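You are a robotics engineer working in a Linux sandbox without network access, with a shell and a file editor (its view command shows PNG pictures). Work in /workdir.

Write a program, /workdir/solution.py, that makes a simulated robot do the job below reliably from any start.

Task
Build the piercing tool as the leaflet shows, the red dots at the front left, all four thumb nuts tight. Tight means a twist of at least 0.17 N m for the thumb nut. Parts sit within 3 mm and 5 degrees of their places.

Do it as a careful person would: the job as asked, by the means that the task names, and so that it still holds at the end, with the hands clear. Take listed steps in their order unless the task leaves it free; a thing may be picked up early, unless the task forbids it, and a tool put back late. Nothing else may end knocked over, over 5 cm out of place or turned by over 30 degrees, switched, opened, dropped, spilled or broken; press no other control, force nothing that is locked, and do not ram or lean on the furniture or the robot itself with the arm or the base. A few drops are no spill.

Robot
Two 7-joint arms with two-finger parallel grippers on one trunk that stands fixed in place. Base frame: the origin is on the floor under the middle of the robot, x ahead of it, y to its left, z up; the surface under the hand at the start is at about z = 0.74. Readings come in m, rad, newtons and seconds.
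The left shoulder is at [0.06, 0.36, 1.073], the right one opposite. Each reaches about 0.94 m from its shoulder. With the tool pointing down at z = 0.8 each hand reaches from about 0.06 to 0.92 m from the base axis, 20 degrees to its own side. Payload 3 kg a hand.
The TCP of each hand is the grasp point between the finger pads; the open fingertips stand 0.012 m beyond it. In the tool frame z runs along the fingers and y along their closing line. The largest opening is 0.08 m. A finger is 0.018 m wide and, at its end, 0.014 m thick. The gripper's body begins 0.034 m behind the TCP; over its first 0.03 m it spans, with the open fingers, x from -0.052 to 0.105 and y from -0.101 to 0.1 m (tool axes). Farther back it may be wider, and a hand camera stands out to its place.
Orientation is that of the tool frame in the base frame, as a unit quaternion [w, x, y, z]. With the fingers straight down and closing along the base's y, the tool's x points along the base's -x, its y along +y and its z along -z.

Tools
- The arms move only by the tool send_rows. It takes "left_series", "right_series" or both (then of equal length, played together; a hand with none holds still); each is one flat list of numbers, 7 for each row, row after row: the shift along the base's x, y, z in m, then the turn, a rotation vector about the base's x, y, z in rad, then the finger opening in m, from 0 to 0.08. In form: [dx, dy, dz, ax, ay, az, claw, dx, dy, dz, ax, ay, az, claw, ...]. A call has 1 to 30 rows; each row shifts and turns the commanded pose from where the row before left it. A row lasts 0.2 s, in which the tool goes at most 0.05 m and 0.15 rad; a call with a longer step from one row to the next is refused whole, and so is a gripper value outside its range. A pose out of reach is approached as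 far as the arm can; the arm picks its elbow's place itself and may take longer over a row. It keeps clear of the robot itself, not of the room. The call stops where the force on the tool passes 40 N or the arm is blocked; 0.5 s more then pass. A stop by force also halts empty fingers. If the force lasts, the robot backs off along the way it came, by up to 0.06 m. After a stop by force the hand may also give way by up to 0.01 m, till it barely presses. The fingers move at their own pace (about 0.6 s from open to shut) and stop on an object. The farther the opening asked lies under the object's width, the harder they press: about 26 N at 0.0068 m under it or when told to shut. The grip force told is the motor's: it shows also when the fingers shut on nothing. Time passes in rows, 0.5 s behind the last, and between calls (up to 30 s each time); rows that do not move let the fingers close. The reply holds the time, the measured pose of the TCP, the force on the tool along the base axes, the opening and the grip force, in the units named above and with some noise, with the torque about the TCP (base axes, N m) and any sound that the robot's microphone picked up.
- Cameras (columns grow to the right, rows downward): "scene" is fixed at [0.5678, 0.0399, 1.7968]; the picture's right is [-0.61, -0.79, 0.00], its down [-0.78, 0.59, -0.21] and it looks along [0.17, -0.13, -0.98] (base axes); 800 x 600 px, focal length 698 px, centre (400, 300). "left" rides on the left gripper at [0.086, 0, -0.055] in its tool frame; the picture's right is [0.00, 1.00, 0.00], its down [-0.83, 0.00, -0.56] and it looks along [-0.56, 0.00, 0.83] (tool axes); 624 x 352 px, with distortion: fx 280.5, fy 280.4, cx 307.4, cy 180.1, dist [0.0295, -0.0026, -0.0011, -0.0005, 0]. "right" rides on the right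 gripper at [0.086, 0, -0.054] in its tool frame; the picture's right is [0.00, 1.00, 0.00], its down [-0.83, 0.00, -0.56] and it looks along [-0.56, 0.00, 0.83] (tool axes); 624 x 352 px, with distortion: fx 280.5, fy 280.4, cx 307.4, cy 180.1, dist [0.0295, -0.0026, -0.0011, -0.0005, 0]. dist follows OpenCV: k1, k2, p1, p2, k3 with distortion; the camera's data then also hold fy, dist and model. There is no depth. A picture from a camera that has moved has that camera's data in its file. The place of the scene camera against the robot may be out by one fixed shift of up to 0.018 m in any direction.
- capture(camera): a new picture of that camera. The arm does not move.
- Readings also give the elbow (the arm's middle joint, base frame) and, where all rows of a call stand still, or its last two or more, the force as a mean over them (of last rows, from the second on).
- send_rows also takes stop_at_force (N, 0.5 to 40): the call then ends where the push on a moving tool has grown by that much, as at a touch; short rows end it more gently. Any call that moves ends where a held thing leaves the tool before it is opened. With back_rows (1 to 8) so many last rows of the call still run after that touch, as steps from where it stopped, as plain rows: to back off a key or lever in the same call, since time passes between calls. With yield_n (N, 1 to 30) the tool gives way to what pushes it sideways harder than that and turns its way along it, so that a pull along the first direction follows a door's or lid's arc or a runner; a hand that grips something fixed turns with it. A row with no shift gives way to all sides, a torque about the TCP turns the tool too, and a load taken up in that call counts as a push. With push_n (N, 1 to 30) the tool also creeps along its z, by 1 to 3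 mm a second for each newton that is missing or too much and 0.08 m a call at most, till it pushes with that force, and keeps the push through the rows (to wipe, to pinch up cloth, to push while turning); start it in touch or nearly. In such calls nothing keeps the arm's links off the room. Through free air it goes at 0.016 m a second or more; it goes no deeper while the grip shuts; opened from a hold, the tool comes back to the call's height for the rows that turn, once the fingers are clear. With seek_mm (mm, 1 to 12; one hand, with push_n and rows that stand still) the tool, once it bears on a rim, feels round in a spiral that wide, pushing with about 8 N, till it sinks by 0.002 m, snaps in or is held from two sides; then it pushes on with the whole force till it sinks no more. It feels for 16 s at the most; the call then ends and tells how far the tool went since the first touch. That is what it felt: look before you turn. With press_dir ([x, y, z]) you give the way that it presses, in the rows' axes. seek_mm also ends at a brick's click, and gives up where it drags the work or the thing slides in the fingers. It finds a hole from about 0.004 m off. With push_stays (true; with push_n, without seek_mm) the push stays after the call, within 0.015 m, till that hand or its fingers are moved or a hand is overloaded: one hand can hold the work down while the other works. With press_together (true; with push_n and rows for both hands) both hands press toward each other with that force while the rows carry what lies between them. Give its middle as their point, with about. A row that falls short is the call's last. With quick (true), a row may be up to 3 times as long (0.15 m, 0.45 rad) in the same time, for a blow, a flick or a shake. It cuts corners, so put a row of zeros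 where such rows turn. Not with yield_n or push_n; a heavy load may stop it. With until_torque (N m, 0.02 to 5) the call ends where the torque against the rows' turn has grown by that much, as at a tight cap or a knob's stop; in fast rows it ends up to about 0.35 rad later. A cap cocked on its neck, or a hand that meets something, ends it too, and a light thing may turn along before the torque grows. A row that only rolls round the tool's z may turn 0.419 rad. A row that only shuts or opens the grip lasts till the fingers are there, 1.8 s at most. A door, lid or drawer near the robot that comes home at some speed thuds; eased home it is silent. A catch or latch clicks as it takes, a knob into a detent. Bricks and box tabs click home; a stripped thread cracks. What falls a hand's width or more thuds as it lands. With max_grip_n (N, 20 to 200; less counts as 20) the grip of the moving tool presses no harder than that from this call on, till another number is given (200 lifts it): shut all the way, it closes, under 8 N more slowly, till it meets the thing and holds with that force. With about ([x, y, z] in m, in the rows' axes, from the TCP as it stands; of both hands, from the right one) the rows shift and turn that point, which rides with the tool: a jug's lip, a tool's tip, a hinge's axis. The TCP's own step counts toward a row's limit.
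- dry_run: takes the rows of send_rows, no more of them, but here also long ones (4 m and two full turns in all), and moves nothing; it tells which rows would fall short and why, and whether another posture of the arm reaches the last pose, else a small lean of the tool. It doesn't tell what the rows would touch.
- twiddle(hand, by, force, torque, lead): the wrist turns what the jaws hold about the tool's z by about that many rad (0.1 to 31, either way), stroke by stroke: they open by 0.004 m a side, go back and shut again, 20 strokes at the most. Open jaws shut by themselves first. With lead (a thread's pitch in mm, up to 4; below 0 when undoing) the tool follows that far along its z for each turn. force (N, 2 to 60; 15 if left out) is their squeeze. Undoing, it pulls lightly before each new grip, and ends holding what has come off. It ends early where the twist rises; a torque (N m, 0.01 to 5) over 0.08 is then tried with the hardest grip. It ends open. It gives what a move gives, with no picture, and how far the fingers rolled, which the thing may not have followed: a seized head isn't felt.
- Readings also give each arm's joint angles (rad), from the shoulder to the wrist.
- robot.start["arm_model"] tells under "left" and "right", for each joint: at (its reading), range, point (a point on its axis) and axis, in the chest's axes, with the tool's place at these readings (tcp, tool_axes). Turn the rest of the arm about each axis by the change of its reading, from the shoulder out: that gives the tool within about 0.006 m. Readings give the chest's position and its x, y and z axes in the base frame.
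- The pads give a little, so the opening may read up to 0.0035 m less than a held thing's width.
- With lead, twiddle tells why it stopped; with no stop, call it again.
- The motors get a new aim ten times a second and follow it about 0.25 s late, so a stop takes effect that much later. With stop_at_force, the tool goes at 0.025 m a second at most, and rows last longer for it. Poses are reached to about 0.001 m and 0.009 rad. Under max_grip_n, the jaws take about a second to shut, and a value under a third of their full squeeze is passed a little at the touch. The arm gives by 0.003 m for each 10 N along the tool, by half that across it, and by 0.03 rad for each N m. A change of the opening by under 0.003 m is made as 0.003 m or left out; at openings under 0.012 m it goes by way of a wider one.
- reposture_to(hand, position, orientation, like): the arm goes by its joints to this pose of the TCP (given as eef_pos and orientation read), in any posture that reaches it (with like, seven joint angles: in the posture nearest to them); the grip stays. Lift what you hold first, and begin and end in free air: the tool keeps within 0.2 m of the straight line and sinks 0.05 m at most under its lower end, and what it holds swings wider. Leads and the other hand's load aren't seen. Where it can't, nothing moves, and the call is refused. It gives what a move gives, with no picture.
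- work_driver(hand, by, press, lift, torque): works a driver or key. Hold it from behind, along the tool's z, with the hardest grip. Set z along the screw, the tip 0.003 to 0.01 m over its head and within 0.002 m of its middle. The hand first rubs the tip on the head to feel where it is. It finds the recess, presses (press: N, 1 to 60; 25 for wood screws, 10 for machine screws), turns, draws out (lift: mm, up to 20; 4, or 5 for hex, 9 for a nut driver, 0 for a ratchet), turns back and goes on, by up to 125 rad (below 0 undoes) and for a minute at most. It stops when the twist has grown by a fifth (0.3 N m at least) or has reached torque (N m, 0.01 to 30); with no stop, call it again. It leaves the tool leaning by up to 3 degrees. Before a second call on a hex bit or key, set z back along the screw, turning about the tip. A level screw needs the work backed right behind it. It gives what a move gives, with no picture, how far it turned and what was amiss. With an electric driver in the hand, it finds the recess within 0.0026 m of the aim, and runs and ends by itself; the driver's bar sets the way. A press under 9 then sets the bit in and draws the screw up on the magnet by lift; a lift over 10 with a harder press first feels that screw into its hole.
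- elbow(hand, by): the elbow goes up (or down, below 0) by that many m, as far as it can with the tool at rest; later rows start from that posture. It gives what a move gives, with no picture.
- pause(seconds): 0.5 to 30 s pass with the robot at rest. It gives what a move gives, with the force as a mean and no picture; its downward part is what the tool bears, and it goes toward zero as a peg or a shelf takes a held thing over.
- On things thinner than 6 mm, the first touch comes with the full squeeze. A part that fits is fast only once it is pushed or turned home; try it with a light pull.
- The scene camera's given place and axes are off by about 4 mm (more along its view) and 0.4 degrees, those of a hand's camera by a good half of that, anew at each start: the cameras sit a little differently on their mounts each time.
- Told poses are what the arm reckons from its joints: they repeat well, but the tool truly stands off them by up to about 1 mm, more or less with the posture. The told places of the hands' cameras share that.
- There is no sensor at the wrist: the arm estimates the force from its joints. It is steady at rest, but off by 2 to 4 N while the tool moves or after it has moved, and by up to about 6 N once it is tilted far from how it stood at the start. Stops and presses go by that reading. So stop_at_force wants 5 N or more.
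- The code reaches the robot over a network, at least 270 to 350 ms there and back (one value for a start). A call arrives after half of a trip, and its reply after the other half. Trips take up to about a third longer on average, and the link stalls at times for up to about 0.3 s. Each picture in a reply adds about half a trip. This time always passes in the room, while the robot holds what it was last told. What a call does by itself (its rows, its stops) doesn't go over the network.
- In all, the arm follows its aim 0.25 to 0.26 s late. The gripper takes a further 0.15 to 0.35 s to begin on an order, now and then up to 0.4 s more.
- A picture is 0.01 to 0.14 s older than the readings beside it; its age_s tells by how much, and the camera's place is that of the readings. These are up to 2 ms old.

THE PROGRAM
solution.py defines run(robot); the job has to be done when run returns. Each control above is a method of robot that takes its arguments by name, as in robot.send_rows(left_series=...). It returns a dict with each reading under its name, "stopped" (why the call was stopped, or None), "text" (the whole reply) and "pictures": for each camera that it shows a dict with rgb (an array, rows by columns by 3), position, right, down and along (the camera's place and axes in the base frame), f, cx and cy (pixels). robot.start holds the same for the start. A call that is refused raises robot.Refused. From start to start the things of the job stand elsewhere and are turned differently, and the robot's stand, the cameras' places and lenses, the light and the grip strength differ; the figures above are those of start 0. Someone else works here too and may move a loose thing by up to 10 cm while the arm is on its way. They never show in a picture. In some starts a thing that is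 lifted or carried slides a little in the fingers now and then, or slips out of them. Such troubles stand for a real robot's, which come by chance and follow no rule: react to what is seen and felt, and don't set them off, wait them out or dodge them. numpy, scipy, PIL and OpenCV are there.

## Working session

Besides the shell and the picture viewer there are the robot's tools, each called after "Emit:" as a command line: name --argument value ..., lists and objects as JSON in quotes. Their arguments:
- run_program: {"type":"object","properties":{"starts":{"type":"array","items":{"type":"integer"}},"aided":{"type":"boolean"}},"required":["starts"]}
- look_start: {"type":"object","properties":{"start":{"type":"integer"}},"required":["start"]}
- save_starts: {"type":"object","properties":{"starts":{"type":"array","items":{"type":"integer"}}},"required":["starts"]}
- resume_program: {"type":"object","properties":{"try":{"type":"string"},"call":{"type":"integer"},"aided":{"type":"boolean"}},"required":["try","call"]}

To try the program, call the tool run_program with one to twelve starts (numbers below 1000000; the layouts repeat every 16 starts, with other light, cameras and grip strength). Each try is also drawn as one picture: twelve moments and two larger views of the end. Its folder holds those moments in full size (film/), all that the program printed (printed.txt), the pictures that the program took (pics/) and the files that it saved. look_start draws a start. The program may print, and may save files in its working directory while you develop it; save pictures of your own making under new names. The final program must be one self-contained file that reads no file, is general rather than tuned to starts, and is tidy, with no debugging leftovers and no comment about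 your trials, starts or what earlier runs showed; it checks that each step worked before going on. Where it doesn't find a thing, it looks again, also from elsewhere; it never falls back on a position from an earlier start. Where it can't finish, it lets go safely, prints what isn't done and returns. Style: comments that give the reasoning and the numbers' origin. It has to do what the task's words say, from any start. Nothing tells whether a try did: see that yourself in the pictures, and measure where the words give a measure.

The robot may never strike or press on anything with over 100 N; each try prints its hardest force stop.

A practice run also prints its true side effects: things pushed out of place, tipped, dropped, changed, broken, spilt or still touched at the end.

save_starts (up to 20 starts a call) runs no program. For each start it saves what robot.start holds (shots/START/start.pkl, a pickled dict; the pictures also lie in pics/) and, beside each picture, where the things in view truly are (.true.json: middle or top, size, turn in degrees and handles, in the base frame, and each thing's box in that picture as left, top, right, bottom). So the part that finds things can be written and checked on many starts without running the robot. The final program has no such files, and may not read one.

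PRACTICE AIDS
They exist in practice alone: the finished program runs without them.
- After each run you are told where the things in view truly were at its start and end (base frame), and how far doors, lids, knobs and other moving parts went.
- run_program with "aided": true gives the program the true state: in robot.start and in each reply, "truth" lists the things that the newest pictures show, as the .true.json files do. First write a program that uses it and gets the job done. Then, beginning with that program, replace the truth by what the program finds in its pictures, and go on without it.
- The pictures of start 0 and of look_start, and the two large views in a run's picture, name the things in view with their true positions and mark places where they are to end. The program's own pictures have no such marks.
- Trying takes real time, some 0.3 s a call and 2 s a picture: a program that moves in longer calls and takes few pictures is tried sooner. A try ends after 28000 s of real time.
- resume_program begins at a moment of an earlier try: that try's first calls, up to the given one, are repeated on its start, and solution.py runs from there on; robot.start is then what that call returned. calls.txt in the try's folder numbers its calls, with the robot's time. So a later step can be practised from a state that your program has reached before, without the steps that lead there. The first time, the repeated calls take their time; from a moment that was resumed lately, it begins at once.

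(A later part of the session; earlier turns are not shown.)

View /workdir/v/a.png

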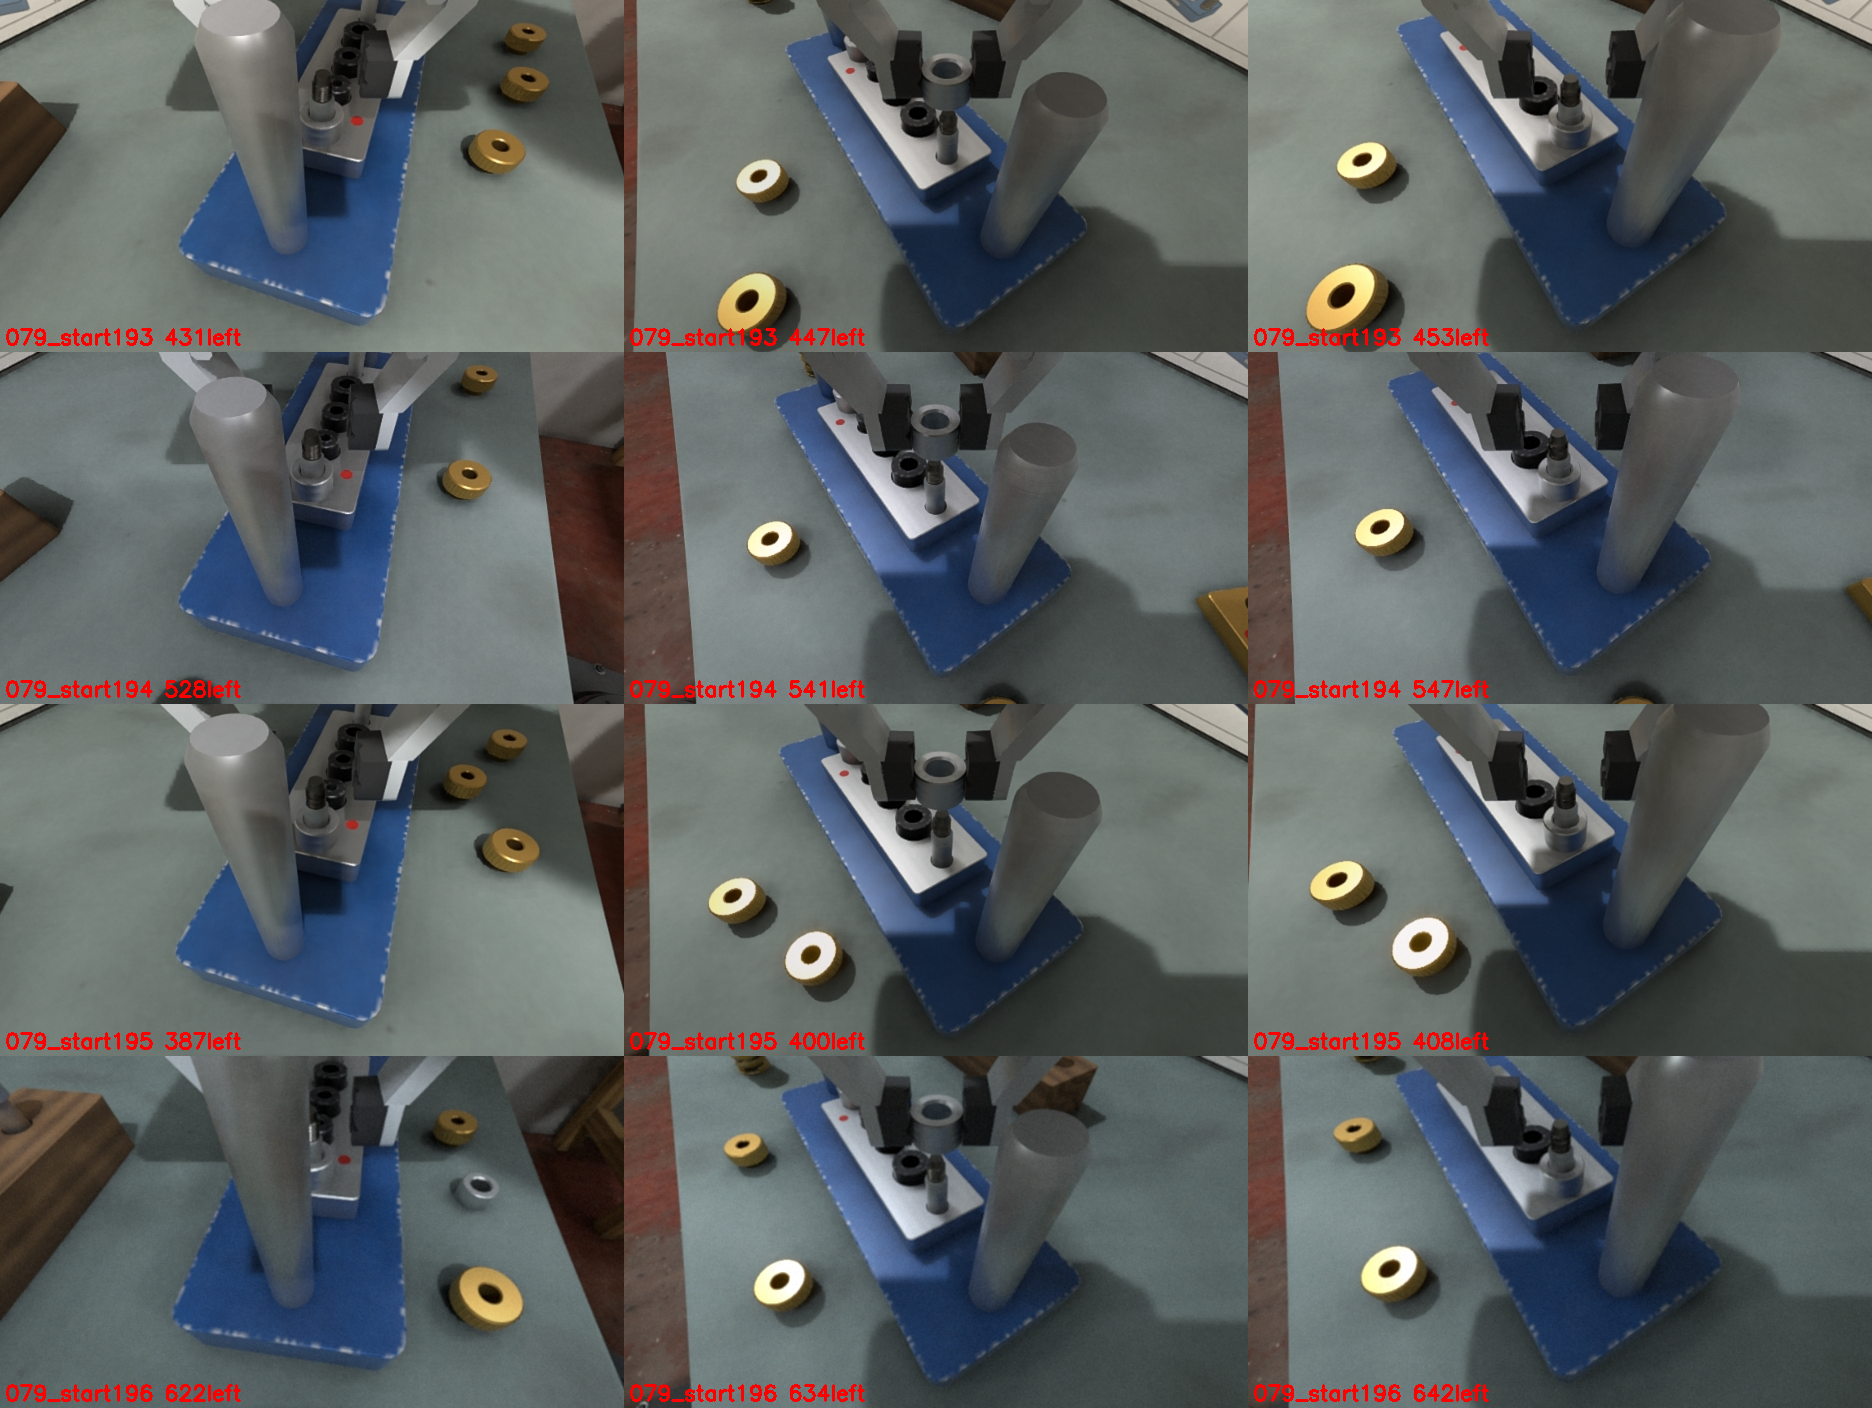

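View /workdir/v/b.png

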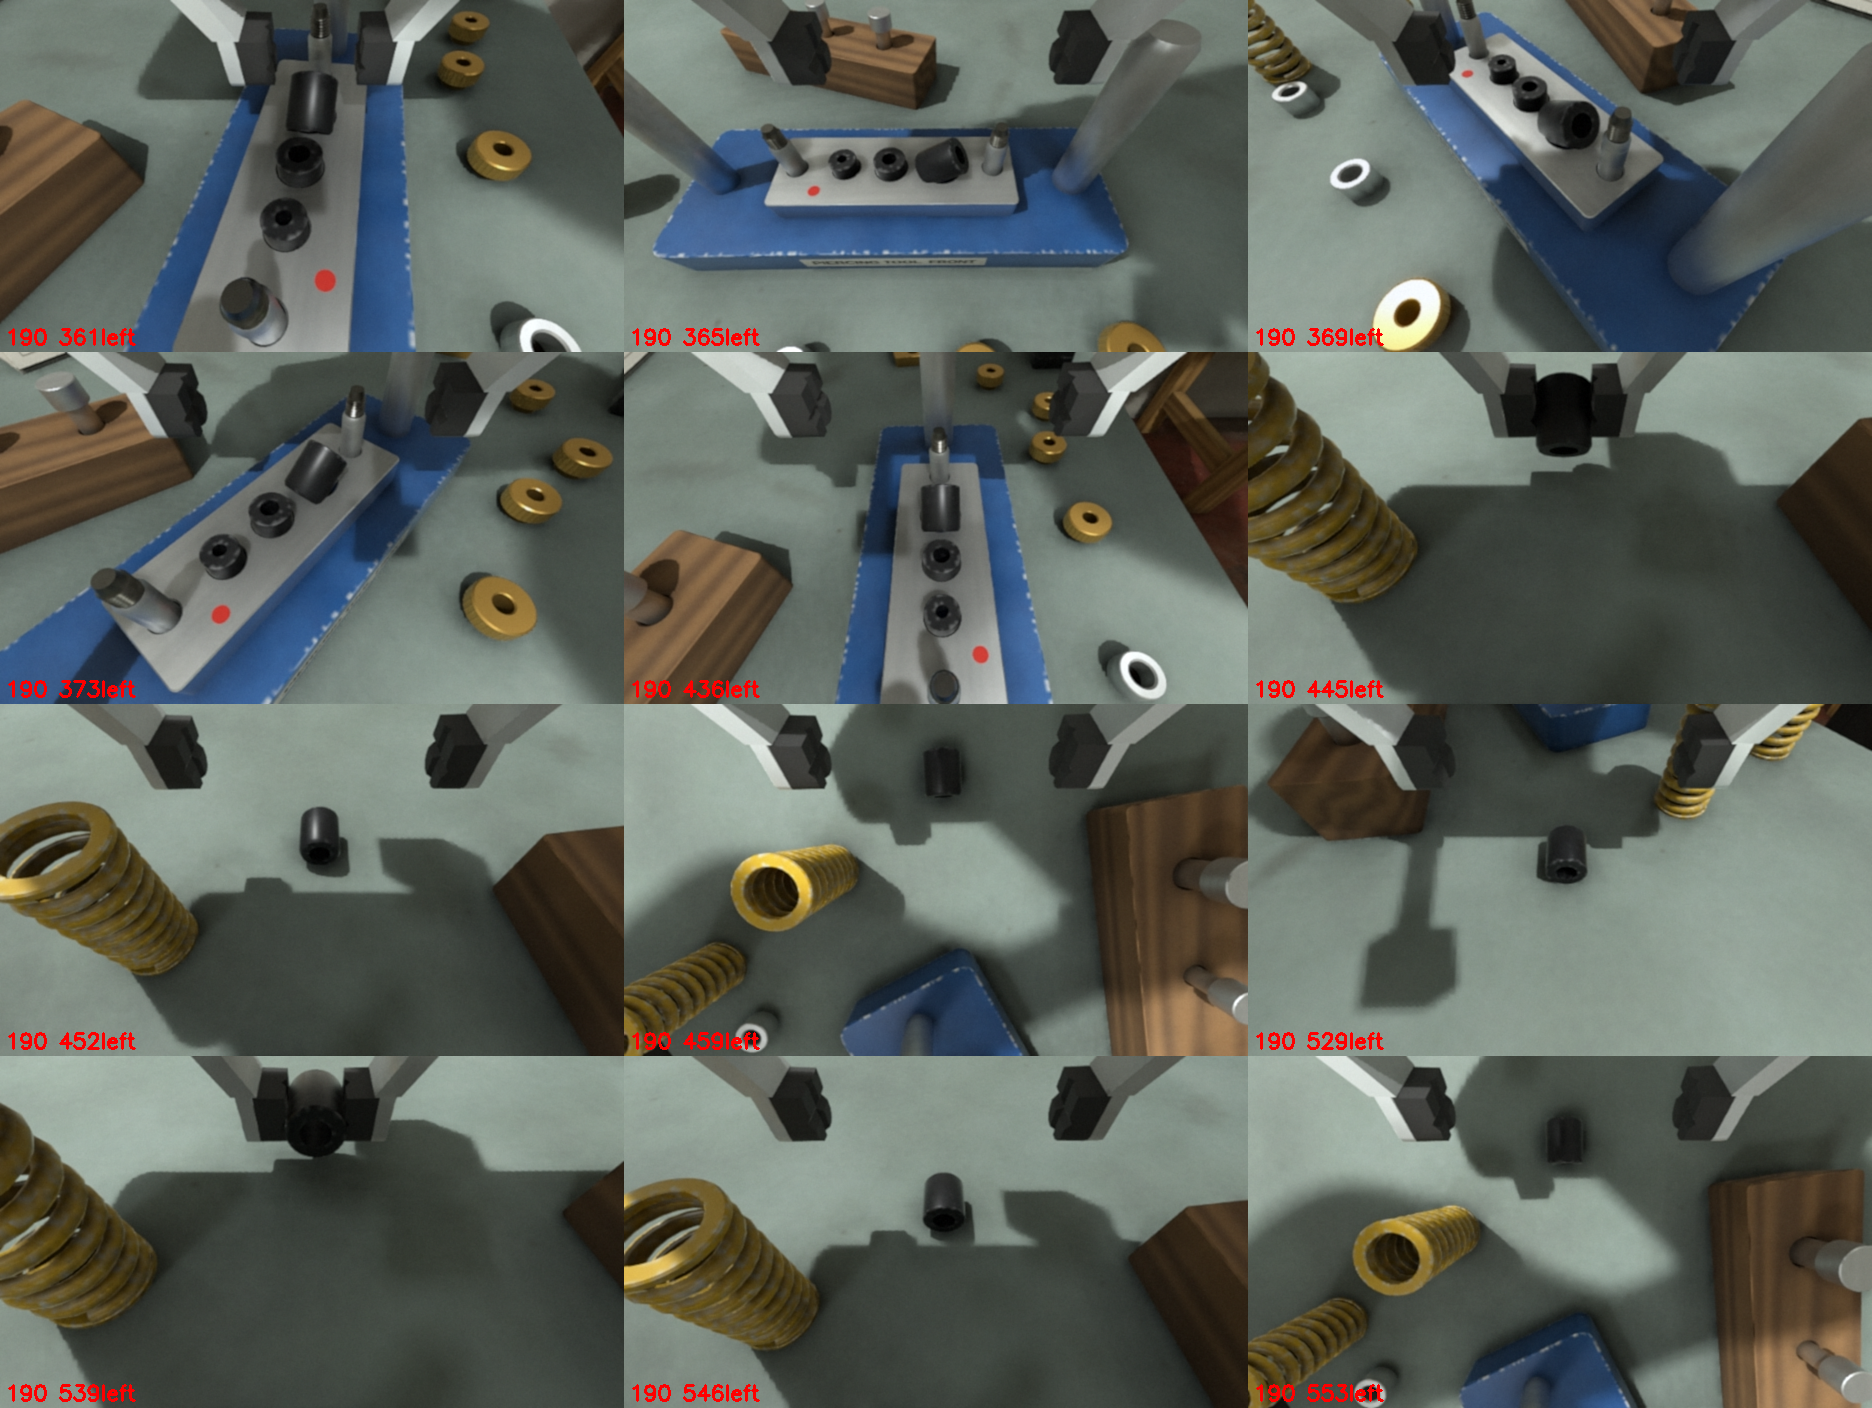

